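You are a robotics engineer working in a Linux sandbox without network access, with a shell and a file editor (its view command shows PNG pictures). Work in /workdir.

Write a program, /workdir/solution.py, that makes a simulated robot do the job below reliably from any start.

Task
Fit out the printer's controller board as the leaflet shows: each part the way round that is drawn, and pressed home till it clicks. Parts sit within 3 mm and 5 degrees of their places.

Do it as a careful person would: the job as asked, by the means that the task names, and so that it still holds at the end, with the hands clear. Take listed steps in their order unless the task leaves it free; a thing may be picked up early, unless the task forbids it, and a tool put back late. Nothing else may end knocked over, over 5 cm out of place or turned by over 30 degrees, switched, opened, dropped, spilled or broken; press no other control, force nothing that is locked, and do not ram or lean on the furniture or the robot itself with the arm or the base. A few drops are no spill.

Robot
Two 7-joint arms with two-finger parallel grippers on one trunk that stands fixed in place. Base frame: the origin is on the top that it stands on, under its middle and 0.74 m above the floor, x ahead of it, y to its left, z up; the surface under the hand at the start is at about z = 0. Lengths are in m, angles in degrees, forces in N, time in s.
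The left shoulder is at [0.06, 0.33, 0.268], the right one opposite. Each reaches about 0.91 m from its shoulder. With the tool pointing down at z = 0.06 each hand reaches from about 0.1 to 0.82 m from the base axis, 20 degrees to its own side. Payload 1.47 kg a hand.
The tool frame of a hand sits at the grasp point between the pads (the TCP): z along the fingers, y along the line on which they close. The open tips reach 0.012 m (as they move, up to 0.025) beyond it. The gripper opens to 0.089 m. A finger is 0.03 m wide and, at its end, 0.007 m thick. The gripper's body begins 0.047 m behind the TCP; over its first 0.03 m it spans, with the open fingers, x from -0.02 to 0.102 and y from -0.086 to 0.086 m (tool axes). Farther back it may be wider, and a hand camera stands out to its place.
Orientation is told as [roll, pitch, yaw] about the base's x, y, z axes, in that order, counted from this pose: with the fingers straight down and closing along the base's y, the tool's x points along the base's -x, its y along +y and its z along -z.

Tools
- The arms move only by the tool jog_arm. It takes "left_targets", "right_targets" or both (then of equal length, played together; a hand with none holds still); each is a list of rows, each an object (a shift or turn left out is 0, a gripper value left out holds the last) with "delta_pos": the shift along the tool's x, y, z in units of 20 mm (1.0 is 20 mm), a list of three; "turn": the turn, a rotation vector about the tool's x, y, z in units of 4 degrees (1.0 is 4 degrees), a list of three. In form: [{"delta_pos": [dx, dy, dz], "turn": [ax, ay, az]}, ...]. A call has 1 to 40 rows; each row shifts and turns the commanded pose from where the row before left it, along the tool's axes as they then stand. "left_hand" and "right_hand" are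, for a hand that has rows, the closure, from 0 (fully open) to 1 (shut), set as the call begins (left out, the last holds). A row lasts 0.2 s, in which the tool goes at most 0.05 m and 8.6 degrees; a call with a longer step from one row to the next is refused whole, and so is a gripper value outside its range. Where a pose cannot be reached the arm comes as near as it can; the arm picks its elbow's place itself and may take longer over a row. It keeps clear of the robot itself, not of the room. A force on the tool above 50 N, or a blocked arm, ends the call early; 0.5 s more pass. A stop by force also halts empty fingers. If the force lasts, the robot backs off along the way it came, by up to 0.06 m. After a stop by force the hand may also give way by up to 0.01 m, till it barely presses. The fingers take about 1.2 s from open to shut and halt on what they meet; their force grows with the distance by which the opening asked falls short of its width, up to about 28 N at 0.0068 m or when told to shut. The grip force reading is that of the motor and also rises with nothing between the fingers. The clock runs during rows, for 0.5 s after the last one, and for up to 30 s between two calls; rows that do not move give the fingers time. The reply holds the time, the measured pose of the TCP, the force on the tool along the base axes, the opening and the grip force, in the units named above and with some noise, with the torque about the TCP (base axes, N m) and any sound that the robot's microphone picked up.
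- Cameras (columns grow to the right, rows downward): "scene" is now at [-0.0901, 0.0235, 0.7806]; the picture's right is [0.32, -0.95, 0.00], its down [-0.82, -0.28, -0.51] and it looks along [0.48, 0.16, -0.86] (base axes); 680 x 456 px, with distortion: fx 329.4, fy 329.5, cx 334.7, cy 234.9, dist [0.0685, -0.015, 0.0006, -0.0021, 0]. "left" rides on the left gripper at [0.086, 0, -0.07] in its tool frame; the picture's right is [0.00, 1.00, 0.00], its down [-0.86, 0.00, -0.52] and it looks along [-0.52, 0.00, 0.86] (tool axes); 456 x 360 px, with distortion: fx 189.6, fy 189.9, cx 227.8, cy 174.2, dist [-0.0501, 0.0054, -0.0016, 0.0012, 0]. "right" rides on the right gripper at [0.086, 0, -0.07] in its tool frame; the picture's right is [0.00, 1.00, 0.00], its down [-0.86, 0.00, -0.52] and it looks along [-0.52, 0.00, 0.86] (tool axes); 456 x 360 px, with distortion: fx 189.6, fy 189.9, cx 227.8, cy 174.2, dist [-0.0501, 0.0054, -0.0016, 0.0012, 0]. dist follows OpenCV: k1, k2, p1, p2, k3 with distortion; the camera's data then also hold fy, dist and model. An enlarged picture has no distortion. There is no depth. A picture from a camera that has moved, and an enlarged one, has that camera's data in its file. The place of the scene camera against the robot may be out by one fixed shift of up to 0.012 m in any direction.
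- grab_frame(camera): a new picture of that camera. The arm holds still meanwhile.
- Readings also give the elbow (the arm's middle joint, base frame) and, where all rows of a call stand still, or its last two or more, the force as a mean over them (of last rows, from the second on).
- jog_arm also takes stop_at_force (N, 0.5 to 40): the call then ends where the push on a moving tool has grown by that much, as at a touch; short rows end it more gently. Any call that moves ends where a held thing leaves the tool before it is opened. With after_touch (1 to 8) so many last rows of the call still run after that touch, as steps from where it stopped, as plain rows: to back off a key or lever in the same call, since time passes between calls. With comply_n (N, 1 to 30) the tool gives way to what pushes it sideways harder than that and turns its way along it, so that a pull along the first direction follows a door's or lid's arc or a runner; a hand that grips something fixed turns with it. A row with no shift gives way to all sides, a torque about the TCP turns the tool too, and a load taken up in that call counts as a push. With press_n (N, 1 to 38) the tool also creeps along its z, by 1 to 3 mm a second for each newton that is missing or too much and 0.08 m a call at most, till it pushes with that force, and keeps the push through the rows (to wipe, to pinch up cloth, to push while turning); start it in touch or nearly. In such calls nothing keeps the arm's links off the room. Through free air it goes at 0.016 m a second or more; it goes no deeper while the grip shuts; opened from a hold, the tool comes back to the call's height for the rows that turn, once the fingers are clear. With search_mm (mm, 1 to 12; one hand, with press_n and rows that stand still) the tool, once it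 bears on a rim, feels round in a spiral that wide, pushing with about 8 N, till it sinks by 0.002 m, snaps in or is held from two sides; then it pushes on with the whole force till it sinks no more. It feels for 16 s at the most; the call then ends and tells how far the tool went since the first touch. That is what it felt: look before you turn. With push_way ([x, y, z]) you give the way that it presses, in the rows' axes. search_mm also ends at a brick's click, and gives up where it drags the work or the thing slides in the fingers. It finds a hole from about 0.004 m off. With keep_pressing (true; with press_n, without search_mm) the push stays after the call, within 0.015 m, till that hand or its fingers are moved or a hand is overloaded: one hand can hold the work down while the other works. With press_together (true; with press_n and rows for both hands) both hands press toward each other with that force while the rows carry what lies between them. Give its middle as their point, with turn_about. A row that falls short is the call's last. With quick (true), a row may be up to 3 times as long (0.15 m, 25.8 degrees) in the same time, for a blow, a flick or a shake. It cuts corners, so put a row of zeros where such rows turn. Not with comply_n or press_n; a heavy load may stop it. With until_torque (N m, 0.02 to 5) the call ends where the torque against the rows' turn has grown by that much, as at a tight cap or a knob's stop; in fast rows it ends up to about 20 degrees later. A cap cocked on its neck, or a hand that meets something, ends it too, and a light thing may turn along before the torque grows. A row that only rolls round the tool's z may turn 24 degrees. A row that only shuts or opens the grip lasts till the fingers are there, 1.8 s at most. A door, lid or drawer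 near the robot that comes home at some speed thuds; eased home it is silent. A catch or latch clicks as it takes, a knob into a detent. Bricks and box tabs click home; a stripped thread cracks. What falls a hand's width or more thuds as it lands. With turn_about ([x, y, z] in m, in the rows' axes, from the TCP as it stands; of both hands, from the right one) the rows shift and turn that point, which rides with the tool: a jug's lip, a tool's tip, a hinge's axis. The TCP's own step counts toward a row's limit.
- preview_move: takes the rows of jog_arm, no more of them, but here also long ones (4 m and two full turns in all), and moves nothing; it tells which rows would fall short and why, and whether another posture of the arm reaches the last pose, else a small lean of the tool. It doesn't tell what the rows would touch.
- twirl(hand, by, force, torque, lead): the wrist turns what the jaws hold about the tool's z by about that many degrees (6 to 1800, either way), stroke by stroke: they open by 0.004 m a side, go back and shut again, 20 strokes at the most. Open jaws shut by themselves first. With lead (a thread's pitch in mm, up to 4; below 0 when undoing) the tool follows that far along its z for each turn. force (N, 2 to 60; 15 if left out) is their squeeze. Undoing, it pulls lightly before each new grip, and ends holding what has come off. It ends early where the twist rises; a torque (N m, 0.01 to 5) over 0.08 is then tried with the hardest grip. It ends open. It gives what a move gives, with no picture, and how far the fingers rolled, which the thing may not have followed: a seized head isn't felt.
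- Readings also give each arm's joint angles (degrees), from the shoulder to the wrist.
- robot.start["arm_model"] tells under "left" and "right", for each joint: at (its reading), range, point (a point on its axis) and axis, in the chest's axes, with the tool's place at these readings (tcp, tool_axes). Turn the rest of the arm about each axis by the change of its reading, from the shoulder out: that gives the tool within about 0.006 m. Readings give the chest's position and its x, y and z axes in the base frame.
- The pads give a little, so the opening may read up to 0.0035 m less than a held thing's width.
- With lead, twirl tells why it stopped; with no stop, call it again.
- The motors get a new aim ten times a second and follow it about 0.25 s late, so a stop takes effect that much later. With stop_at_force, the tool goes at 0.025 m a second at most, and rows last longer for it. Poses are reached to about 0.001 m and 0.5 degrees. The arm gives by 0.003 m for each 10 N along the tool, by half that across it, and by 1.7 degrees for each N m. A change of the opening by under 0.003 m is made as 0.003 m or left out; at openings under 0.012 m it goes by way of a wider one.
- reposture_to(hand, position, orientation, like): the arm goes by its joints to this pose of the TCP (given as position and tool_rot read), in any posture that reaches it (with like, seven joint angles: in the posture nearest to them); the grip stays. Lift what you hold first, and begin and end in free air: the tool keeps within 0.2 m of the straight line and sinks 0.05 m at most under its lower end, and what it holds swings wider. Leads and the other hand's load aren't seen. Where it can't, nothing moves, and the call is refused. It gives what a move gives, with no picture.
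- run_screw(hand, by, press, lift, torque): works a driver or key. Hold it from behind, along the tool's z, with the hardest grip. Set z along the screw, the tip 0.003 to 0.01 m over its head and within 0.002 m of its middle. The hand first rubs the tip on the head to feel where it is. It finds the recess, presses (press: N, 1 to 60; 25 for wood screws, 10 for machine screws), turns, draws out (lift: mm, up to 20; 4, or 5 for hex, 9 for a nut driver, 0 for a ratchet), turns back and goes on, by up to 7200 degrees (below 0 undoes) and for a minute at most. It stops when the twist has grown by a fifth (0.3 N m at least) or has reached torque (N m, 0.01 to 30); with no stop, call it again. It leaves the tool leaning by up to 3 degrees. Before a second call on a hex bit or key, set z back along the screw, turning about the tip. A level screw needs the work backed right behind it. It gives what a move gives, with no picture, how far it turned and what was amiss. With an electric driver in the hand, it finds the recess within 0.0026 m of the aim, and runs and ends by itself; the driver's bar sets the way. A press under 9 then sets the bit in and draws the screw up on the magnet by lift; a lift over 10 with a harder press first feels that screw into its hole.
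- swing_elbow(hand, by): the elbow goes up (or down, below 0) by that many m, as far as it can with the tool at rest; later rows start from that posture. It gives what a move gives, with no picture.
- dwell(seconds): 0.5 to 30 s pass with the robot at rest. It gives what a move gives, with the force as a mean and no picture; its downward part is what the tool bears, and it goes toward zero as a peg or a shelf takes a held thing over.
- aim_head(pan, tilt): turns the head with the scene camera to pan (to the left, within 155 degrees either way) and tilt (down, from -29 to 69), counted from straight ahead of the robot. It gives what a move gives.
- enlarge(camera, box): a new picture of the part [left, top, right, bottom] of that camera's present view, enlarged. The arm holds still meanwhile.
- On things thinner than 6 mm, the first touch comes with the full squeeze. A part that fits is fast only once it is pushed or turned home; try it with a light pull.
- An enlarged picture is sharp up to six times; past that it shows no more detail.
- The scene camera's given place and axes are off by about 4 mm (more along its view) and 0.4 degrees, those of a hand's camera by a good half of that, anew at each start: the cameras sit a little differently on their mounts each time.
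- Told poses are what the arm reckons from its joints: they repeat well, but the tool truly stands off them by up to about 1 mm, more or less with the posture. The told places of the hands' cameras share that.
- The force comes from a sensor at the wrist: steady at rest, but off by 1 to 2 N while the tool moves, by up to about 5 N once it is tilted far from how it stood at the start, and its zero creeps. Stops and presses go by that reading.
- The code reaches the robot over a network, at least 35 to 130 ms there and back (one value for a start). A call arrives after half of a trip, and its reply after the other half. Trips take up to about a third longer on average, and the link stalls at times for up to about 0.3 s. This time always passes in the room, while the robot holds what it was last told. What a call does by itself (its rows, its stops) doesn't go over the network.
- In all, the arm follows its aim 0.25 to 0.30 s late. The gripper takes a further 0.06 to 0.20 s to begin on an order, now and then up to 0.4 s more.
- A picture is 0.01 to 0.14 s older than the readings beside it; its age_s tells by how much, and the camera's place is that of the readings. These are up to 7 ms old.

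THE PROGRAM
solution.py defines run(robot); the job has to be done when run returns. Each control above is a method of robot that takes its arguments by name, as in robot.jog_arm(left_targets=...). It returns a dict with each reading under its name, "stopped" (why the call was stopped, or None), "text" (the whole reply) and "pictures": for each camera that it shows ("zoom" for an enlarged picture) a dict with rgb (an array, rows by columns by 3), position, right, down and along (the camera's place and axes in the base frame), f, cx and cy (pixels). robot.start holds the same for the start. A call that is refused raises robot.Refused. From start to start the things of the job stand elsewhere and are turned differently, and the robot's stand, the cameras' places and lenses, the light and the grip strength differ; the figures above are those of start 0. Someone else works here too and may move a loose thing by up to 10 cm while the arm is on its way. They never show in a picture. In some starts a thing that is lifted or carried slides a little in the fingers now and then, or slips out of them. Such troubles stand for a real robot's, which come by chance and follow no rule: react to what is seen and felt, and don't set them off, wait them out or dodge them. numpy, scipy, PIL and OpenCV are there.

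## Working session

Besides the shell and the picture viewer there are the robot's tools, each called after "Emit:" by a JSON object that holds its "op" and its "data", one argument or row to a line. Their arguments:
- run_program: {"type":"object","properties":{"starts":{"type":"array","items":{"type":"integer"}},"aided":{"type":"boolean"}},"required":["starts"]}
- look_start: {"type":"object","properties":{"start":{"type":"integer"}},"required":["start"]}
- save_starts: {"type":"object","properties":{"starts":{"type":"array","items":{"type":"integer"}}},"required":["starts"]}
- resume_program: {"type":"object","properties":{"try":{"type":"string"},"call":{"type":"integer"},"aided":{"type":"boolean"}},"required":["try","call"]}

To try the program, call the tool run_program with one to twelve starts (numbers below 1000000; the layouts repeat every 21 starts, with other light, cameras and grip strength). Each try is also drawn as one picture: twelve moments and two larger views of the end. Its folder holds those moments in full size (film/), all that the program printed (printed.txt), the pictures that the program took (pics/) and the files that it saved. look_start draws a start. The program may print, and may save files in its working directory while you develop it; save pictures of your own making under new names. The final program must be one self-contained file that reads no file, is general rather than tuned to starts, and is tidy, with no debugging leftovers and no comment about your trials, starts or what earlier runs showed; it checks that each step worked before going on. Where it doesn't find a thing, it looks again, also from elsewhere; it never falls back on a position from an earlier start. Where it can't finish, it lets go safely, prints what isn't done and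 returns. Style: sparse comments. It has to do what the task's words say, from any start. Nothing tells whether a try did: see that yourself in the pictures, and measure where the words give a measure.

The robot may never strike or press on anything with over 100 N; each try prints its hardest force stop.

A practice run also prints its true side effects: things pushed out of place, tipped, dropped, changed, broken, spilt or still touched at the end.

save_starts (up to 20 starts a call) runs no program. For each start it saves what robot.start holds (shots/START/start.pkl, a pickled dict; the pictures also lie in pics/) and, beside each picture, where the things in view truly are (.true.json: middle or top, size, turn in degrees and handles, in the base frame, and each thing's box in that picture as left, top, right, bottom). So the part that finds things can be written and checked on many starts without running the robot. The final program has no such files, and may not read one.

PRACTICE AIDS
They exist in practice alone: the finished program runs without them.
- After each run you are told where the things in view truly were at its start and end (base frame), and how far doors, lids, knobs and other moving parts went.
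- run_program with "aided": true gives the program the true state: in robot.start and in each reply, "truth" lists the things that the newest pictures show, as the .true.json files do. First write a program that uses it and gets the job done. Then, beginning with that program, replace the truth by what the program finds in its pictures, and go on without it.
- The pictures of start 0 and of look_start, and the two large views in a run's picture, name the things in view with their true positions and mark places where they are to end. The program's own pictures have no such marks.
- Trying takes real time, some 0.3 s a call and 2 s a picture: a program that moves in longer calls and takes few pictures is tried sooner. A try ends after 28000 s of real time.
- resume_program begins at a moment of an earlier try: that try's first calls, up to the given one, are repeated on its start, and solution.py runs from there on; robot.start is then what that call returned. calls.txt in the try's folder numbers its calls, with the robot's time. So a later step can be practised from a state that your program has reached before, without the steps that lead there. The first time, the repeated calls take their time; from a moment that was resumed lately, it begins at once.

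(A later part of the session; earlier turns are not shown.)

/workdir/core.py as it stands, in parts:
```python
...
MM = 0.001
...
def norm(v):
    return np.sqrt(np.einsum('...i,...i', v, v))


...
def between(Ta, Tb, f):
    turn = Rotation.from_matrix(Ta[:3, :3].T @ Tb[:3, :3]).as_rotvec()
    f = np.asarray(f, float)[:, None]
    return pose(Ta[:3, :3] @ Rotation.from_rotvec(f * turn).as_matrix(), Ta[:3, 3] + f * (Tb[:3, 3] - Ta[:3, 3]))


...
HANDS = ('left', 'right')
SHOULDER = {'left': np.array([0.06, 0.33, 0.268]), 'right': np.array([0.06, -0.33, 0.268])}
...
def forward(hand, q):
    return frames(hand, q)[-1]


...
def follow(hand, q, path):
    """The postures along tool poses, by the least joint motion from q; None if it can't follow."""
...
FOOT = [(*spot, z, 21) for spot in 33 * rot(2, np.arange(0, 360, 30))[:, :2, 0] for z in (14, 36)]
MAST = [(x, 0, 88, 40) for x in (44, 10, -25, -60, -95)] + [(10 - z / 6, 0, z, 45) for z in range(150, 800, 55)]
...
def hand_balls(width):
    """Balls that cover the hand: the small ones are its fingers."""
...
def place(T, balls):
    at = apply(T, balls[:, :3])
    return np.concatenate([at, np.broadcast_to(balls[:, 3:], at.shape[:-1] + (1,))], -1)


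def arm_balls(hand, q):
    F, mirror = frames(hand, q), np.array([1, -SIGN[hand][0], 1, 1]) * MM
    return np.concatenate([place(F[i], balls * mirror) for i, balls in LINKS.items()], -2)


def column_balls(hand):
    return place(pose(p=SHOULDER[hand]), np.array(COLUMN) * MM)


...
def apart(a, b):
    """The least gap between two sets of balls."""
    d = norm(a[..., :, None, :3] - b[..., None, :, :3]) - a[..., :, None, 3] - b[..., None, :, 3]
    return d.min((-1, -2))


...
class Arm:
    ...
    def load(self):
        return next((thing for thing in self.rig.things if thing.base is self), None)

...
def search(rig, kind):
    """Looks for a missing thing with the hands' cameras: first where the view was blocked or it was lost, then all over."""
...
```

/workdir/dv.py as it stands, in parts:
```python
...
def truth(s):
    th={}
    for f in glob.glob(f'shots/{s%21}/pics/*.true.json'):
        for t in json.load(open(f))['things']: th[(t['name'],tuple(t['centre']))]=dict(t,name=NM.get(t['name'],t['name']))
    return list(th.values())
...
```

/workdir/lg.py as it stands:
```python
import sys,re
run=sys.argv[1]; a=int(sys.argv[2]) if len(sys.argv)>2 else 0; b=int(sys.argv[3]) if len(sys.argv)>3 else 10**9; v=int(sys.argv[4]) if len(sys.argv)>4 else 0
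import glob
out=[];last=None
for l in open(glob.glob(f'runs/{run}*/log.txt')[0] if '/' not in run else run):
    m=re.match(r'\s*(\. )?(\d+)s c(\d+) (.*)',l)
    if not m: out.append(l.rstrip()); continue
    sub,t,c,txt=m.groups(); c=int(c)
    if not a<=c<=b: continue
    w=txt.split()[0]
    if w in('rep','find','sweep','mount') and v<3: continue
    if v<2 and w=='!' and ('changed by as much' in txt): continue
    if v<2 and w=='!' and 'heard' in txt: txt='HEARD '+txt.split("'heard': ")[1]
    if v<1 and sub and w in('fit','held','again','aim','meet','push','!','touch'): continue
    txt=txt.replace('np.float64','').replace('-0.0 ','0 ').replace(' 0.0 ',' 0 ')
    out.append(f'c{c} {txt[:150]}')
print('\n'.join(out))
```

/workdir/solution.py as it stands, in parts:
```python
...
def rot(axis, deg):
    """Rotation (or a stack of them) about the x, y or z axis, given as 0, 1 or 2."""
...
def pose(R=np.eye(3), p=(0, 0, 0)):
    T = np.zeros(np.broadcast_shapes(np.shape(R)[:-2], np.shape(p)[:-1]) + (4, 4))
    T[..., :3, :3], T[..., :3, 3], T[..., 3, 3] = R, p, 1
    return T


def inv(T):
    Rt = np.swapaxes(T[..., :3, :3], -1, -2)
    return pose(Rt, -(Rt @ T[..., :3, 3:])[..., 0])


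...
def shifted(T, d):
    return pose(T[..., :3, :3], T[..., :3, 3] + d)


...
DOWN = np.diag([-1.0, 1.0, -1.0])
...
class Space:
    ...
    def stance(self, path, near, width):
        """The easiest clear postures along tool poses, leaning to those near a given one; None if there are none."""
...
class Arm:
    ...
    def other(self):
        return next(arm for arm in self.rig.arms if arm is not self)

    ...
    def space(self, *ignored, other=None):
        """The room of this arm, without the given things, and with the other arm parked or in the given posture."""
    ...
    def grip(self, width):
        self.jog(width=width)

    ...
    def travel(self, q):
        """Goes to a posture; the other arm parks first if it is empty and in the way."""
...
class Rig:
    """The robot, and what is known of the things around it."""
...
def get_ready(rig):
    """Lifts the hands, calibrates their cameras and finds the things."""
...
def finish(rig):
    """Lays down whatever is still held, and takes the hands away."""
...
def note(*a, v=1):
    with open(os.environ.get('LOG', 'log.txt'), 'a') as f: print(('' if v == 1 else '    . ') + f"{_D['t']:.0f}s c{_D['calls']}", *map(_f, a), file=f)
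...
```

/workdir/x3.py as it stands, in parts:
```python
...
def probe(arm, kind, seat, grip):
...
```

```bash
cd /workdir; cat > t72.py <<'E'
from dv import *
rows=[]
for s in range(20):
    for t in truth(s):
        c=np.array(t['centre'])
        if t['name'] in ('leaflet','board') : continue
        rows.append((min(norm((c-SHOULDER[h])[:2]) for h in HANDS),norm(c[:2]),c[0],s,t['name'],c.round(3).tolist()))
for k in range(3):
    print(k); 
    for r in sorted(rows,key=lambda r:r[k])[:9]: print('  ',round(r[k],3),r[3:])
E
python t72.py; cat fk.sh; sed -n 1,200p fake.py | head -120
```

```text
0
   0.11 (9, 'narrow terminal', [0.011, -0.231, 0.007])
   0.119 (6, 'narrow terminal', [0.05, -0.211, 0.007])
   0.128 (9, 'fuse', [0.177, -0.279, 0.002])
   0.129 (18, 'driver', [0.178, 0.279, 0.008])
   0.133 (9, 'pillar', [0.148, -0.43, 0.018])
   0.135 (17, 'fuse', [0.166, 0.246, 0.002])
   0.138 (6, 'pillar', [0.143, -0.22, 0.018])
   0.14 (16, 'fuse', [0.2, 0.341, 0.002])
   0.141 (11, 'relay', [0.108, 0.197, 0.008])
1
   0.074 (18, 'narrow terminal', [0.059, -0.044, 0.007])
   0.087 (14, 'pillar', [0.074, 0.045, 0.018])
   0.092 (6, 'driver', [0.077, 0.051, 0.008])
   0.096 (5, 'pillar', [0.071, 0.064, 0.018])
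   0.097 (16, 'narrow terminal', [0.091, -0.034, 0.007])
   0.1 (14, 'pillar', [-0.007, 0.1, 0.018])
   0.102 (8, 'pillar', [0.091, 0.045, 0.018])
   0.106 (17, 'radio', [0.106, -0.007, 0.008])
   0.113 (6, 'driver', [0.113, -0.004, 0.008])
2
   -0.007 (14, 'pillar', [-0.007, 0.1, 0.018])
   0.011 (9, 'narrow terminal', [0.011, -0.231, 0.007])
   0.018 (17, 'pillar', [0.018, 0.167, 0.018])
   0.05 (6, 'narrow terminal', [0.05, -0.211, 0.007])
   0.059 (18, 'narrow terminal', [0.059, -0.044, 0.007])
   0.066 (0, 'fuse', [0.066, 0.138, 0.002])
   0.07 (5, 'narrow terminal', [0.07, 0.168, 0.007])
   0.071 (5, 'pillar', [0.071, 0.064, 0.018])
   0.074 (14, 'pillar', [0.074, 0.045, 0.018])
#!/bin/sh
echo "$@" | tr ' ' '\n' | OMP_NUM_THREADS=1 xargs -P2 -I{} sh -c 'python fake.py {} 2>&1 | tail -4'
import os,sys
s=int(sys.argv[1]); os.environ['LOG']=f'tmp/fake{s}.log'; open(os.environ['LOG'],'w')
from dv import *
import core,traceback
rig=world(s); rig.unseen=np.zeros((0,3))
for t in rig.all(CARD): t.rebase(rig.all(HOLDER)[0]); t.vague=True
for a in rig.arms: a.aim=a.T
rig.extent=rig.area
HI=[]
class R:
    class Refused(Exception): pass
    start=rig.robot.start; t=0
    def out(self,**k): return dict(stopped=None,t=self.t,**k)
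    def jog_arm(self,**k):
        for a in rig.arms:
            rows=k.get(a.hand+'_targets')
            if not rows: continue
            assert 1<=len(rows)<=40,len(rows)
            T=a.aim; path=[]; w=a.width; stop=None
            for r in rows:
                d=np.array(r.get('delta_pos',[0,0,0]))*.02; v=np.array(r.get('turn',[0,0,0]))*4
                assert norm(d)<=.05 and norm(v)<=8.6,(d,v)
                T=T@pose(Rotation.from_rotvec(v,degrees=True).as_matrix(),d); path.append(T)
                if 'stop_at_force' in k and a.load:
                    P=T@a.load.own; K=a.load.kind; f=(inv(rig.board.T)@P)[:3,3]; off=min(norm((f-S[:3,3])[:2]) for S in K.seats)
                    under=(K.seats[0][2,3]+(K.travel if off>.002 else .0002)-f[2]) if off<.01 else -apply(P,corners(K.shape.lo,K.shape.hi))[:,2].min()
                    if under>0: path[-1]=shifted(T,under*Z); stop='line'; break
            qs=follow(a.hand,a.q,path)
            if qs is None: note('FOLLOW FAILS'); qs=[a.q]
            setq(a,qs[-1]); c=k.get(a.hand+'_hand')
            if c is not None: w=OPEN*(1-c) if c<1 else core._D.pop('expect',0.0)
            rig.read[a.hand+'_width']=w; self.t+=.6+.2*len(rows)+(.6 if c==1 else 0)
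        return dict(stopped=stop,t=self.t)
    def reposture_to(self,hand,position,orientation,like):
        if rig.arms[HANDS.index(hand)].load: HI.append((position[2],np.array(like)))
        a=rig.arms[HANDS.index(hand)]; w=a.width; self.t+=.85+np.abs(a.q-like).max()/45
        setq(a,np.array(like)); rig.read[hand+'_width']=w; return self.out()
    def enlarge(self,camera,box):
        self.t+=.1; return self.out(pictures=dict(zoom=dict(rig.lenses[camera])))
    def aim_head(self,**k): return self.out()
rig.robot=R(); core.Arm.squeezes=property(lambda self: bool(self.load) or self.width<0.06)
sh=core.shut
def shut(arm,thing,grip): core._D['expect']=grip.width; sh(arm,thing,grip)
def push(arm,*a): arm.rig.clicks+=arm.load.kind is not PILLAR; return 0
def fu(rig,pic,thing,radius): thing.vague=False; return True
def rc(rig,card):
    arm=vantage(rig,card.middle,0.2,heading(card.T)+np.array([90,65,115,-90,-65,-115])); assert arm; card.vague=False
core.shut,core.push,core.follow_up,core.read_card=shut,push,fu,rc
core.sharpen=lambda *a,**k:1.0; core.check_load=lambda *a:False; core.shake_in=lambda p,t,b:t.T; core.keep=core.show=lambda *a,**k:None; core.bare=lambda p:0
out=[]
for kind in STEPS:
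    for seat in kind.seats:
        t0,c0=time.process_time(),rig.robot.t
        try: fill(rig,kind,seat); ok=''
        except Trouble as e: ok='!'+str(e); finish(rig)
        out.append(f'{kind.name[:4]} {rig.robot.t-c0:.0f}/{time.process_time()-t0:.0f}{ok}')
finish(rig)
L=open(os.environ['LOG']).read()
print(s,' '.join(out),'T',int(rig.robot.t),'lay',L.count(' lay '),'trouble',L.count('TROUBLE'),'follow',L.count('FOLLOW'),'zmax %.2f'%max(h[0] for h in HI),'bent',sum(h[1][5]<0 or abs(h[1][4])>130 for h in HI))
```

```bash
cd /workdir; cat build.py; cat x15.py | head -40; cat ed.py
```

```text
import glob,sys,re
src=''.join(open(f).read() for f in sorted(glob.glob('/workdir/src/*.py')))
dev=open('/workdir/devhead.py').read()
open('/workdir/core.py','w').write(src+dev)
if len(sys.argv)>1:
    if sys.argv[1]=='final':
        out=''.join(l for l in src.splitlines(True) if not l.rstrip().endswith('#D'))
    else:
        out=src+dev+''.join(open(f).read() for f in sys.argv[1:] if f!='dev')
    open('/workdir/solution.py','w').write(out)

def run(robot):
    import traceback
    rig = Rig(robot)
    rng = np.random.default_rng(int(abs(robot.start['left_position'][0]) * 1e5) + 1)
    try:
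        get_ready(rig)
        plan = Plan(rig, CARD, CARD.seats[0])
        while not any(a.load for a in rig.arms): fetch(rig, plan)
        arm = next(a for a in rig.arms if a.load); card = arm.load
        put_down(arm, plan)
        trials = [(tx, 0) for tx in (-1.0, -0.5, 0, 0.5, 1.0)] + [(0, ty) for ty in (5, 15, 30, 44)]
        for i in np.r_[rng.permutation(len(trials)), rng.permutation(len(trials))]:
            tx, ty = trials[i]
            card.settle()
            grips = [g for g in free_grips(card) if abs(g.width * 1000 - 24) < 1 and (card.T @ inv(g.held))[2, 2] < -0.99]
            grips = [g for g in grips if norm(apply(g.held, CARD.shape.middle)[:2]) < 0.002]
            gs = []
            for g in grips:
                for s in (1, -1):
                    T = card.T @ inv(g.held)
                    piv = T @ pose(p=(s * 0.013 * (ty > 0), 0, tip_reach(g.width)))
                    T = piv @ pose(rot(1, -s * ty) @ rot(0, tx)) @ inv(piv) @ T
                    T = shifted(T, (card.middle - piv[:3, 3]) * (1, 1, 0))
                    T = shifted(T, (0.0003 - lowest(T, g.width)) * Z)
                    gs.append(g._replace(held=inv(T) @ card.T))
            ways = list(filter(None, (reach(a, card, g) for g in gs for a in rig.arms)))
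            if not ways:
                note('NOWAY', tx, ty); continue
            way = min(ways, key=lambda w: effort(w.arm, w.q) + 5 * (w.arm is not arm))
            arm, grip = way.arm, way.grip
            if angle(arm.T, forward(arm.hand, way.q)) > 20 or gap(arm.T, forward(arm.hand, way.q)) > 0.06: arm.travel(way.q)
            else: arm.go(forward(arm.hand, way.q), tolerance=4)
            first = look_around(arm, card)
            arm.go(backed(card.T @ inv(grip.held), 0.008), width=grip.width + 0.005)
            sharpen([first, arm.look(card.middle, 0.03)], card, doubt((3, 3, 0.3), (0.3, 0.3, 5)))
            target = card.T @ inv(grip.held)
            arm.go(shifted(target, 0.003 * Z), still=4)
            zero, zt = arm.force, arm.reading('torque')
            arm.feel(shifted(target, -0.003 * Z), 0.0008, 2.5)
def sub(f,a,b,n=1):
    f='/workdir/src/'+f; s=open(f).read(); assert s.count(a)>=1,(f,a); assert n==0 or s.count(a)==n,(f,a,s.count(a)); open(f,'w').write(s.replace(a,b))
def cut(f,a,b,new):
    f='/workdir/src/'+f; s=open(f).read(); i=s.index(a); j=s.index(b,i+1) if b else len(s); open(f,'w').write(s[:i]+new+s[j:])
```

```bash
cd /workdir; cat > x16.py <<'E'

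def run(robot):
    import traceback, re
    rig = Rig(robot)
    out = []
    try:
        get_ready(rig)
        jobs = [('right', 'colL', SHOULDER['left'], a) for a in (-10, -50, -90)] + [('left', 'colL', SHOULDER['left'], a) for a in (-10, -70)] + [('left', 'mast', np.zeros(3), a) for a in (0, 45, 80)]
        for hand, name, c, a in jobs:
            arm = rig.arms[HANDS.index(hand)]
            u = rot(2, a)[:, 0]
            for yaw in range(0, 360, 45):
                T = pose(rot(2, a + yaw) @ DOWN, c * (1, 1, 0) + 0.21 * u + 0.15 * Z)
                qs = arm.space().stance([T], arm.q, 0.03)
                if qs is None: continue
                try:
                    arm.travel(qs[0]); arm.grip(0.03)
                except Trouble as t:
                    note('TR', t); continue
                for z in (0.027, 0.06, 0.11):
                    T0 = arm.T
                    path = [shifted(T0, (z - T0[2, 3]) * Z - u * 0.004 * i) for i in range(40)]
                    steps = [inv(p) @ q for p, q in zip([arm.aim] + path, path)]
                    rows = [{'delta_pos': (S[:3, 3] / 0.02).tolist(), 'turn': (Rotation.from_matrix(S[:3, :3]).as_rotvec(degrees=True) / 4).tolist()} for S in steps]
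                    r = robot.preview_move(**{f'{hand}_targets': rows})
                    out.append(dict(hand=hand, name=name, a=a, yaw=yaw, z=z, q=arm.q, qo=arm.other.q, path=np.array(path), text=r['text']))
                    note(hand, name, a, yaw, z, r['text'][:200].replace('\n', ' '))
                pickle.dump(out, open('probe.pkl', 'wb'))
        finish(rig)
    except Exception: note('CRASH', traceback.format_exc())
E
cp solution.py tmp/solution_032.py; python build.py x16.py
```

```text
(no output)
```

Emit:
{"op": "run_program", "data": {
  "starts": [2],
  "aided": true
}}

```text
start 2: the program ran to its end; ended at 382 s after 392 calls; force stops 0; side effects: none; picture: runs/033_start2/film.png
truly, at the start (base frame, m): controller board middle [0.565, 0.089, 0.044], turned 93.0 degrees; pillar middle [0.461, -0.129, 0.018], turned 48.0 degrees; pillar middle [0.675, 0.041, 0.018], turned -54.0 degrees; yellow relay middle [0.415, 0.085, 0.008], turned -89.0 degrees; motor driver middle [0.719, 0.114, 0.008], turned 41.0 degrees; motor driver middle [0.74, -0.069, 0.008], turned 54.0 degrees; wide terminal middle [0.693, -0.006, 0.007], turned -136.0 degrees; motor driver middle [0.53, -0.058, 0.008], turned -168.0 degrees; motor driver middle [0.682, -0.129, 0.008], turned 14.0 degrees; blue fuse middle [0.241, 0.172, 0.002], turned -6.0 degrees; blue fuse middle [0.609, -0.122, 0.002], turned 17.0 degrees; radio module middle [0.43, 0.031, 0.008], turned 127.0 degrees; motor driver middle [0.682, 0.223, 0.008], turned 159.0 degrees; narrow terminal middle [0.327, -0.1, 0.007], turned 24.0 degrees; narrow terminal middle [0.485, -0.07, 0.007], turned 21.0 degrees; memory card middle [0.265, -0.007, 0.02], turned 179.0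 degrees
truly, at the end (base frame, m): controller board middle [0.565, 0.089, 0.044], turned 93.0 degrees; pillar middle [0.461, -0.129, 0.018], turned 48.0 degrees; pillar middle [0.675, 0.041, 0.018], turned -54.0 degrees; yellow relay middle [0.415, 0.085, 0.008], turned -89.0 degrees; motor driver middle [0.719, 0.114, 0.008], turned 41.0 degrees; motor driver middle [0.74, -0.069, 0.008], turned 54.0 degrees; wide terminal middle [0.693, -0.006, 0.007], turned -136.0 degrees; motor driver middle [0.53, -0.058, 0.008], turned -168.0 degrees; motor driver middle [0.682, -0.129, 0.008], turned 14.0 degrees; blue fuse middle [0.241, 0.172, 0.002], turned -6.0 degrees; blue fuse middle [0.609, -0.122, 0.002], turned 17.0 degrees; radio module middle [0.43, 0.031, 0.008], turned 127.0 degrees; motor driver middle [0.682, 0.223, 0.008], turned 159.0 degrees; narrow terminal middle [0.327, -0.1, 0.007], turned 24.0 degrees; narrow terminal middle [0.485, -0.07, 0.007], turned 21.0 degrees; memory card middle [0.265, -0.007, 0.02], turned 179.0 degrees
```

```bash
cd /workdir; cp tmp/solution_032.py solution.py; grep -c . runs/033_start2/log.txt; grep "colL\|mast\|CRASH\|TR" runs/033_start2/log.txt | head -5 | cut -c1-330
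```

```text
359
54s c24 right colL -10 0 0.03 right hand would fall short: row 9, 10, 11, 12, 13, 14, 15, 16, 17, 18, 19, 20, 21, 22, 23, 24, 25, 26, 27, 28, 29, 30, 31, 32, 33, 34, 35, 36, 37, 38, 39, 40 (row 9: the arm would meet the robot's bo
54s c24 right colL -10 0 0.06 right hand would fall short: row 9, 10, 11, 12, 13, 14, 15, 16, 17, 18, 19, 20, 21, 22, 23, 24, 25, 26, 27, 28, 29, 30, 31, 32, 33, 34, 35, 36, 37, 38, 39, 40 (row 9: the arm would meet the robot's bo
54s c24 right colL -10 0 0.11 right hand would fall short: row 10, 11, 12, 13, 14, 15, 16, 17, 18, 19, 20, 21, 22, 23, 24, 25, 26, 27, 28, 29, 30, 31, 32, 33, 34, 35, 36, 37, 38, 39, 40 (row 10: the arm would meet the other arm; s
56s c26 right colL -10 45 0.03 right hand would fall short: row 22, 23, 24, 25, 26, 27, 28, 29, 30, 31, 32, 33, 34, 35, 36, 37, 38, 39, 40 (row 22: the arm would meet the robot's body; short by 0.007 m and 0.0 degrees; no clear pos
56s c26 right colL -10 45 0.06 right hand would fall short: row 24, 25, 26, 27, 28, 29, 30, 31, 32, 33, 34, 35, 36, 37, 38, 39, 40 (row 24: the arm would meet the robot's body; short by 0.004 m and 0.0 degrees; no clear posture rea
```

```bash
cd /workdir; cat > t73.py <<'E'
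from dv import *
import re
out=pickle.load(open('runs/033_start2/probe.pkl','rb'))
w=0.03
for o in out:
    m=re.search(r'\(row (\d+): ([^;]*); short by ([\d.]+)',o['text'])
    if not m: print(o['hand'],o['name'],o['a'],o['yaw'],o['z'],o['text'][:60]); continue
    i=int(m[1])-1; short=float(m[3])
    T=o['path'][max(i-1,0)]
    hb=hand_balls(w); b=place(T,hb)
    res=[]
    for name,other in (('col',column_balls('left')),('mast',np.array(FOOT+MAST)*MM),('arm',arm_balls('left',o['qo'])[:7] if o['hand']=='right' else None)):
        if other is None: continue
        d=norm(b[:,None,:3]-other[None,:,:3])-b[:,None,3]-other[None,:,3]
        k,j=np.unravel_index(d.argmin(),d.shape); res.append((d.min()*1000,name,(hb[k]*1000).round().astype(int).tolist(),int(other[j,2]*1000)))
    qs=follow(o['hand'],o['q'],between(forward(o['hand'],o['q']),T,np.linspace(0,1,8)))
    ar=-1
    if qs is not None:
        L=arm_balls(o['hand'],qs[-1])[12:]
        ar=min(apart(L,column_balls('left')),apart(L,np.array(FOOT+MAST)*MM),apart(L,arm_balls('left',o['qo'] if o['hand']=='right' else qs[-1])[:4]))*1000
    r=min(res)
    if o['z']!=0.06: print(o['hand'][0],o['name'],o['a'],o['yaw'],o['z'],'row',i,m[2][-12:],'%.0f'%r[0],*r[1:],'links %.0f'%ar)
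E
python t73.py
```

```text
r colL -10 0 0.027 row 8 robot's body 3 col [94, 0, -81, 27] 98 links 75
r colL -10 0 0.11 row 9 he other arm -3 col [94, 0, -81, 27] 203 links 77
r colL -10 45 0.027 row 21 robot's body 7 col [94, 0, -81, 27] 98 links 23
r colL -10 45 0.11 row 24 robot's body -2 col [94, 0, -81, 27] 203 links 19
r colL -10 90 0.027 row 16 robot's body 23 col [6, 56, -39, 12] 53 links 27
r colL -10 90 0.11 row 19 robot's body 12 col [6, 56, -39, 12] 148 links 37
r colL -10 135 0.027 row 22 robot's body 18 col [-6, 56, -39, 12] 53 links 17
r colL -10 135 0.11 row 25 he other arm 4 col [2, 22, -90, 36] 203 links 15
r colL -10 180 0.027 row 22 robot's body 2 col [-44, -5, -112, 22] 148 links 19
r colL -10 180 0.11 row 22 he other arm -0 col [-44, -5, -90, 22] 203 links 27
r colL -10 225 0.027 row 22 robot's body 16 col [-44, -5, -112, 22] 148 links 20
r colL -10 225 0.11 row 25 robot's body 2 col [-44, -5, -90, 22] 203 links 16
r colL -10 270 0.027 row 16 robot's body 23 col [6, -56, -39, 12] 53 links 44
r colL -10 270 0.11 row 19 robot's body 12 col [6, -56, -39, 12] 148 links 39
r colL -10 315 0.027 row 21 robot's body 8 col [94, 0, -81, 27] 98 links 24
r colL -10 315 0.11 row 24 robot's body -1 col [94, 0, -81, 27] 203 links 20
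r colL -50 0 0.027 row 10 robot's body -4 col [94, 0, -81, 27] 98 links 45
r colL -50 0 0.11 row 10 he other arm -6 col [94, 0, -81, 27] 203 links 51
r colL -50 45 0.027 row 22 robot's body 5 col [94, 0, -81, 27] 98 links 0
r colL -50 45 0.11 row 25 robot's body -10 arm [0, 0, -150, 48] 268 links -1
r colL -50 90 0.027 row 18 robot's body 15 col [6, 56, -39, 12] 53 links 14
r colL -50 90 0.11 row 21 robot's body 3 arm [2, 22, -118, 36] 268 links 12
r colL -50 135 0.027 row 25 he other arm 8 col [2, 22, -118, 36] 148 links -10
r colL -50 135 0.11 row 24 he other arm -7 arm [0, 0, -150, 48] 268 links 2
r colL -50 180 0.027 row 23 robot's body -2 col [-44, -5, -112, 22] 148 links -4
r colL -50 180 0.11 row 23 he other arm -4 col [-44, -5, -90, 22] 203 links 4
r colL -50 225 0.027 row 23 robot's body 12 col [-44, -5, -112, 22] 148 links -5
r colL -50 225 0.11 row 24 he other arm -9 arm [-44, -5, -112, 22] 268 links 1
r colL -50 270 0.027 row 18 robot's body 15 col [-6, -56, -39, 12] 53 links 13
r colL -50 270 0.11 row 20 he other arm 7 arm [0, 0, -150, 48] 268 links 15
r colL -50 315 0.027 row 23 robot's body 2 col [94, 0, -81, 27] 98 links -4
r colL -50 315 0.11 row 22 he other arm -1 arm [2, -22, -118, 36] 268 links 8
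r colL -90 45 0.027 row 13 he other arm 32 arm [0, 0, -150, 48] 268 links -1
r colL -90 45 0.11 row 13 he other arm -1 arm [0, 0, -150, 48] 268 links 8
r colL -90 90 0.027 row 12 he other arm 34 arm [0, 0, -150, 48] 268 links 2
r colL -90 90 0.11 row 10 he other arm 7 arm [2, 22, -118, 36] 268 links 17
r colL -90 135 0.027 row 13 he other arm 31 arm [0, 0, -150, 48] 268 links -3
r colL -90 135 0.11 row 11 he other arm 6 arm [0, 0, -150, 48] 268 links 14
r colL -90 180 0.027 row 13 he other arm 11 mast [94, 0, -81, 27] 88 links -2
r colL -90 180 0.11 row 11 he other arm 4 arm [-44, -5, -112, 22] 268 links 14
r colL -90 225 0.027 row 13 he other arm 31 arm [0, 0, -150, 48] 268 links -2
r colL -90 225 0.11 row 12 he other arm 2 arm [0, 0, -150, 48] 268 links 11
r colL -90 270 0.027 row 13 he other arm 32 arm [0, 0, -150, 48] 268 links -1
r colL -90 270 0.11 row 9 he other arm 12 arm [2, -22, -118, 36] 268 links 22
r colL -90 315 0.027 row 13 he other arm 31 arm [0, 0, -150, 48] 268 links -2
r colL -90 315 0.11 row 10 he other arm 10 arm [0, 0, -150, 48] 268 links 18
l colL -10 0 0.027 row 8 robot's body 3 col [94, 0, -81, 27] 98 links -1
l colL -10 0 0.11 row 11 robot's body -10 col [94, 0, -81, 27] 203 links 70
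l colL -10 45 0.027 row 21 robot's body 7 col [94, 0, -81, 27] 98 links 24
l colL -10 45 0.11 row 24 robot's body -2 col [94, 0, -81, 27] 203 links 20
l colL -10 90 0.027 row 16 robot's body 23 col [6, 56, -39, 12] 53 links 44
l colL -10 90 0.11 row 19 robot's body 13 col [6, 56, -39, 12] 148 links 40
l colL -10 135 0.027 row 22 robot's body 18 col [-6, 56, -39, 12] 53 links 20
l colL -10 135 0.11 row 25 robot's body 5 col [2, 22, -90, 36] 203 links 16
l colL -10 180 0.027 row 22 robot's body 3 col [-44, -5, -112, 22] 148 links -44
l colL -10 180 0.11 row 22 robot's body 0 col [-44, -5, -90, 22] 203 links -29
l colL -10 225 0.027 row 9 robot's body 66 col [-44, -5, -112, 22] 148 links 10
l colL -10 225 0.11 row 9 robot's body 64 col [-44, -5, -90, 22] 203 links 17
l colL -10 270 0.027 row 16 robot's body 23 col [6, -56, -39, 12] 53 links -12
l colL -10 270 0.11 row 18 robot's body 16 col [6, -56, -39, 12] 148 links -1
l colL -10 315 0.027 row 21 robot's body 8 col [94, 0, -81, 27] 98 links -35
l colL -10 315 0.11 row 24 robot's body -2 col [94, 0, -81, 27] 203 links -27
l colL -70 0 0.027 row 10 he shoulder) -4 col [94, 0, -81, 27] 98 links -1
l colL -70 0 0.11 row 10 robot's body -6 col [94, 0, -81, 27] 203 links 56
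l colL -70 45 0.027 row 10 he shoulder) 42 col [94, 0, -81, 27] 98 links -1
l colL -70 45 0.11 row 21 he shoulder) 6 col [94, 0, -81, 27] 203 links -1
l colL -70 90 0.027 row 10 he shoulder) 47 col [6, 56, -39, 12] 53 links -1
l colL -70 90 0.11 row 21 he shoulder) 4 col [6, 56, -39, 12] 148 links -1
l colL -70 135 0.027 row 10 he shoulder) 24 mast [94, 0, -81, 27] 88 links -1
l colL -70 135 0.11 row 21 he shoulder) 21 col [2, 22, -90, 36] 203 links -1
l colL -70 180 0.027 row 10 he shoulder) 51 col [-44, -5, -112, 22] 148 links -1
l colL -70 180 0.11 row 21 he shoulder) 4 col [-44, -5, -90, 22] 203 links -1
l colL -70 225 0.027 row 10 he shoulder) 63 col [-44, -5, -112, 22] 148 links -1
l colL -70 225 0.11 row 21 he shoulder) 18 col [-44, -5, -90, 22] 203 links -1
l colL -70 270 0.027 row 9 robot's body 51 col [6, -56, -39, 12] 53 links -1
l colL -70 270 0.11 row 21 he shoulder) 4 col [-6, -56, -39, 12] 148 links -1
l colL -70 315 0.027 row 10 robot's body 42 col [94, 0, -81, 27] 98 links 5
l colL -70 315 0.11 row 25 robot's body -4 col [94, 0, -81, 27] 203 links -28
l mast 0 0 0.027 row 22 robot's body -44 mast [94, 0, -81, 27] 88 links 61
l mast 0 0 0.11 row 28 robot's body -37 mast [94, 0, -81, 27] 205 links 52
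l mast 0 45 0.027 row 33 robot's body -45 mast [4, 28, -66, 28] 88 links 17
l mast 0 45 0.11 row 39 robot's body -35 mast [12, 18, 21, 4] 88 links 10
l mast 0 90 0.027 row 29 robot's body -41 mast [4, 28, -66, 28] 88 links 33
l mast 0 90 0.11 row 36 robot's body -36 mast [2, 18, 21, 4] 88 links 22
l mast 0 135 0.027 row 33 robot's body -36 mast [4, 28, -66, 28] 88 links 18
l mast 0 135 0.11 row 39 robot's body -35 mast [-7, 18, 21, 4] 88 links 11
l mast 0 180 0.027 row 36 robot's body -38 mast [4, 0, -66, 28] 88 links 5
left mast 0 180 0.11 every row is in reach
l mast 0 225 0.027 row 33 robot's body -37 mast [4, -28, -66, 28] 88 links 17
l mast 0 225 0.11 row 39 robot's body -35 mast [-7, -18, 21, 4] 88 links 10
l mast 0 270 0.027 row 29 robot's body -41 mast [4, -28, -66, 28] 88 links -1
l mast 0 270 0.11 row 36 robot's body -36 mast [2, -18, 21, 4] 88 links 22
l mast 0 315 0.027 row 33 robot's body -44 mast [4, -28, -66, 28] 88 links 18
l mast 0 315 0.11 row 39 robot's body -35 mast [12, -18, 21, 4] 88 links 11
l mast 45 0 0.027 row 21 robot's body -31 mast [94, 0, -81, 27] 88 links 58
l mast 45 0 0.11 row 26 robot's body -32 mast [94, 0, -81, 27] 205 links 36
l mast 45 45 0.027 row 33 robot's body -23 mast [94, 0, -81, 27] 88 links 8
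l mast 45 45 0.11 row 39 robot's body -22 mast [2, 22, -90, 36] 205 links -16
l mast 45 90 0.027 row 29 robot's body -20 mast [4, 28, -66, 28] 88 links 19
l mast 45 90 0.11 row 35 robot's body -28 mast [-6, 56, -39, 12] 150 links -7
l mast 45 135 0.027 row 33 robot's body -33 mast [4, 28, -66, 28] 88 links 11
l mast 45 135 0.11 row 39 robot's body -25 mast [4, 22, 9, 7] 88 links 2
l mast 45 180 0.027 row 8 he shoulder) 55 mast [-44, -5, -90, 22] 88 links -1
l mast 45 180 0.11 row 31 he shoulder) -2 mast [-44, -5, -90, 22] 205 links -1
l mast 45 225 0.027 row 8 he shoulder) 43 col [94, 0, -81, 27] 98 links -1
l mast 45 225 0.11 row 31 he shoulder) 5 mast [-6, -56, -39, 12] 150 links -1
l mast 45 270 0.027 row 8 he shoulder) 48 mast [-6, -56, -39, 12] 88 links -1
l mast 45 270 0.11 row 30 he shoulder) -8 mast [6, -56, -39, 12] 150 links -1
l mast 45 315 0.027 row 8 he shoulder) 57 mast [6, -56, -39, 12] 88 links -1
l mast 45 315 0.11 row 31 he shoulder) -7 mast [94, 0, -81, 27] 205 links -1
l mast 80 45 0.027 row 15 he shoulder) 19 mast [94, 0, -81, 27] 88 links -1
l mast 80 45 0.11 row 27 robot's body 11 mast [6, 56, -39, 12] 150 links -36
l mast 80 315 0.027 row 15 he shoulder) 33 mast [94, 0, -81, 27] 88 links -1
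l mast 80 315 0.11 row 27 robot's body -9 mast [94, 0, -81, 27] 205 links -1
```

```bash
cd /workdir; python lg.py runs/032_start11/log.txt 370 705 1 | uniq | cut -c1-200 | grep -v "again\|! jog" | head -90
```

```text
c370 shut left card 2.00 for 2.12 F [23.9] [-0.5 0.3 0.6] [0.1 0.1 -0.1 -0.1 0.1 -0.2]
c372 held card stayed 1.07 1.00 slid 1.06 [-0.4 0 0.6 0.4 -0.6 0.1]
c372 fit card 1.00 [0 0 0 0.1 -0.9 -0.4]
c373 HEARD 'thud'}
c374 TROUBLE the card slipped out of the fingers
c375 search card [415.3 352.2 0.0] 36
c383 suspects card (0.4, [436, 404, 43]) (0.2, [331, 449, 64]) (0.13, [338, 498, 68]) (0.13, [594, 270, 13])
c390 examine card 0.18 [436.7 403.6 42.5] up [0.0 -1.0 0.0] level 0.04 buried 0.00 [('memory card', [0.437, 0.404, 0.043], 90)]
c396 examine card 0.10 [322.8 451.5 53.5] up [0.3 -1.0 0.0] level None buried 0.01 [('motor driver', [0.317, 0.452, 0.056], 0)]
c402 examine card 0.16 [313.1 474.5 54.0] up [-0.6 -0.3 0.7] level None buried 0.08 [('motor driver', [0.297, 0.472, 0.056], 0)]
c402 search card [415.3 432.2 0.0] 4
c410 suspects card (0.21, [339, 483, 68]) (0.16, [393, 368, 66]) (0.14, [288, 137, 26]) (0.13, [436, 403, 42])
c416 examine card 0.11 [340.7 472.6 87.5] up [0.8 0.6 0.0] level None buried 0.00 []
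c423 examine card 0.07 [367.1 384.1 57.0] up [0.0 0.1 -1.0] level None buried 0.06 [('motor driver', [0.376, 0.393, 0.056], 0)]
c430 examine card 0.09 [292.1 122.5 17.6] up [0.2 -0.1 1.0] level None buried 0.22 []
c430 search card [335.3 392.2 0.0] 1
c438 suspects card (0.18, [329, 121, 15]) (0.18, [317, 106, 11]) (0.17, [386, 398, 65]) (0.13, [385, 530, 83])
c445 examine card 0.06 [328.9 107.3 17.5] up [-0.8 0.4 -0.5] level None buried 0.00 []
c452 examine card 0.09 [311.5 90.4 13.4] up [-0.9 0.3 -0.1] level None buried 0.00 []
c459 examine card 0.12 [365.0 388.0 50.0] up [0.4 0 0.9] level None buried 0.06 [('motor driver', [0.376, 0.393, 0.056], 0)]
c459 search card [335.3 472.2 0.0] 0
c467 suspects card (0.17, [436, 384, 81]) (0.17, [306, 490, 78]) (0.14, [436, 403, 43]) (0.14, [301, 471, 51])
c473 examine card 0.18 [448.9 385.3 100.5] up [-0.9 -0.1 -0.3] level None buried 0.00 []
c479 examine card 0.10 [320.0 474.8 59.2] up [0.2 -0.4 0.9] level None buried 0.01 []
c486 examine card 0.19 [436.8 403.6 42.5] up [0.0 -1.0 0.0] level 0.04 buried 0.00 [('memory card', [0.437, 0.404, 0.043], 90)]
c498 way card [247.6 694.5 1.1] left open 31.00 24.00 tilt 20.00
c501 TROUBLE the card is not where it was
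c501 search card [415.3 352.2 0.0] 36
c509 suspects card (0.17, [340, 436, 52]) (0.15, [441, 375, 76]) (0.14, [292, 469, 79]) (0.14, [339, 545, 52])
c516 examine card 0.14 [342.6 434.6 58.1] up [0 -1.0 0.1] level None buried 0.14 [('motor driver', [0.336, 0.432, 0.056], 0)]
c523 examine card 0.10 [435.1 357.4 106.0] up [0.1 0 -1.0] level None buried 0.00 []
c529 examine card 0.09 [287.9 485.1 85.1] up [-0.8 -0.1 -0.6] level None buried 0.01 []
c529 search card [335.3 352.2 0.0] 8
c537 suspects card (0.22, [366, 537, 62]) (0.16, [375, 377, 75]) (0.16, [289, 74, 11]) (0.14, [337, 605, 18])
c543 examine card 0.09 [351.6 516.4 59.6] up [0.5 -0.2 0.8] level None buried 0.07 []
c550 examine card 0.06 [401.1 384.2 92.3] up [-0.3 -0.4 -0.9] level None buried 0.00 []
c557 examine card 0.08 [274.8 63.8 15.9] up [0.0 -0.3 1.0] level None buried 0.25 []
c557 search card [415.3 432.2 0.0] 3
c565 suspects card (0.16, [241, 469, 82]) (0.14, [249, 472, 66]) (0.14, [316, 476, 68]) (0.13, [380, 434, 82])
c571 examine card 0.06 [255.9 475.1 46.3] up [0.5 0 0.9] level None buried 0.01 []
c578 examine card 0.04 [259.4 469.0 32.7] up [0.7 0.1 0.7] level None buried 0.02 []
c584 examine card 0.17 [321.1 475.3 62.8] up [-0.2 -0.3 0.9] level None buried 0.00 []
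c584 search card [335.3 432.2 0.0] 0
c592 suspects card (0.15, [92, 429, 13]) (0.15, [460, 632, 18]) (0.13, [332, 541, 53]) (0.13, [359, 390, 65])
c592 examine card 0 [92.2 429.8 13.9] up [-1.0 0.1 -0.0] level None buried 0.00 []
c599 examine card 0.00 [467.3 619.9 19.2] up [-0.4 0.1 -0.9] level None buried 0.00 []
c605 examine card 0.03 [352.6 525.8 52.6] up [0.2 -0.6 0.7] level None buried 0.11 []
c619 way card [82.9 -24.7 1.1] left open 31.00 24.00 tilt 40.00
c622 TROUBLE the card is not where it was
c624 search card [415.3 352.2 0.0] 36
c632 suspects card (0.24, [322, 381, 64]) (0.16, [196, 482, 12]) (0.11, [651, 494, 15]) (0.1, [656, 500, 9])
c639 examine card 0.04 [337.5 405.6 73.4] up [-0.4 0.3 0.9] level None buried 0.00 []
c646 examine card 0.00 [173.9 463.9 19.6] up [-0.4 -0.1 -0.9] level None buried 0.00 []
c654 examine card 0.00 [631.2 486.4 19.3] up [-0.4 0 -0.9] level None buried 0.00 []
c654 search card [415.3 432.2 0.0] 2
c662 suspects card (0.15, [751, 398, 33]) (0.14, [363, 411, 52]) (0.14, [436, 403, 42]) (0.11, [648, 282, 11])
c669 examine card 0.04 [769.0 381.4 22.2] up [-0.6 0.2 0.8] level None buried 0.25 []
c676 examine card 0.02 [354.6 410.0 48.6] up [0.1 0.7 -0.7] level None buried 0.30 [('motor driver', [0.356, 0.412, 0.057], 0)]
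c684 examine card 0.25 [436.5 403.7 42.5] up [0.0 -1.0 0.0] level 0.04 buried 0.00 [('memory card', [0.437, 0.404, 0.043], 90)]
c684 drag card [436.5 403.7 42.5] [-12.9 21.5 0 0.0 0 30.0]
c688 fit board 0.79 [0.2 -0.1 0 0.0 0 0.0]
c691 on [-0.2 0.5 -0.6 0.1 0 -0.0] [0.0 0.3 0.0]
c692 dragged [0.5 -1.1 -0.1 0.1 -0.1 -0.1] [0.0 0.4 6.0]
c693 drag card [425.1 385.4 42.5] [-14.7 8.5 0 0.0 0 -30.0]
c696 fit board 0.75 [-0.2 -0.3 -0.1 0 0 0.0]
c697 TROUBLE there is no way to take up a card
c699 TROUBLE there is no way to take up a card
c700 TROUBLE there is no way to take up a card
c701 TROUBLE there is no way to take up a card
c702 TROUBLE there is no way to take up a card
c703 TROUBLE there is no way to take up a card
c704 TROUBLE there is no way to take up a card
c705 TROUBLE there is no way to take up a card
```

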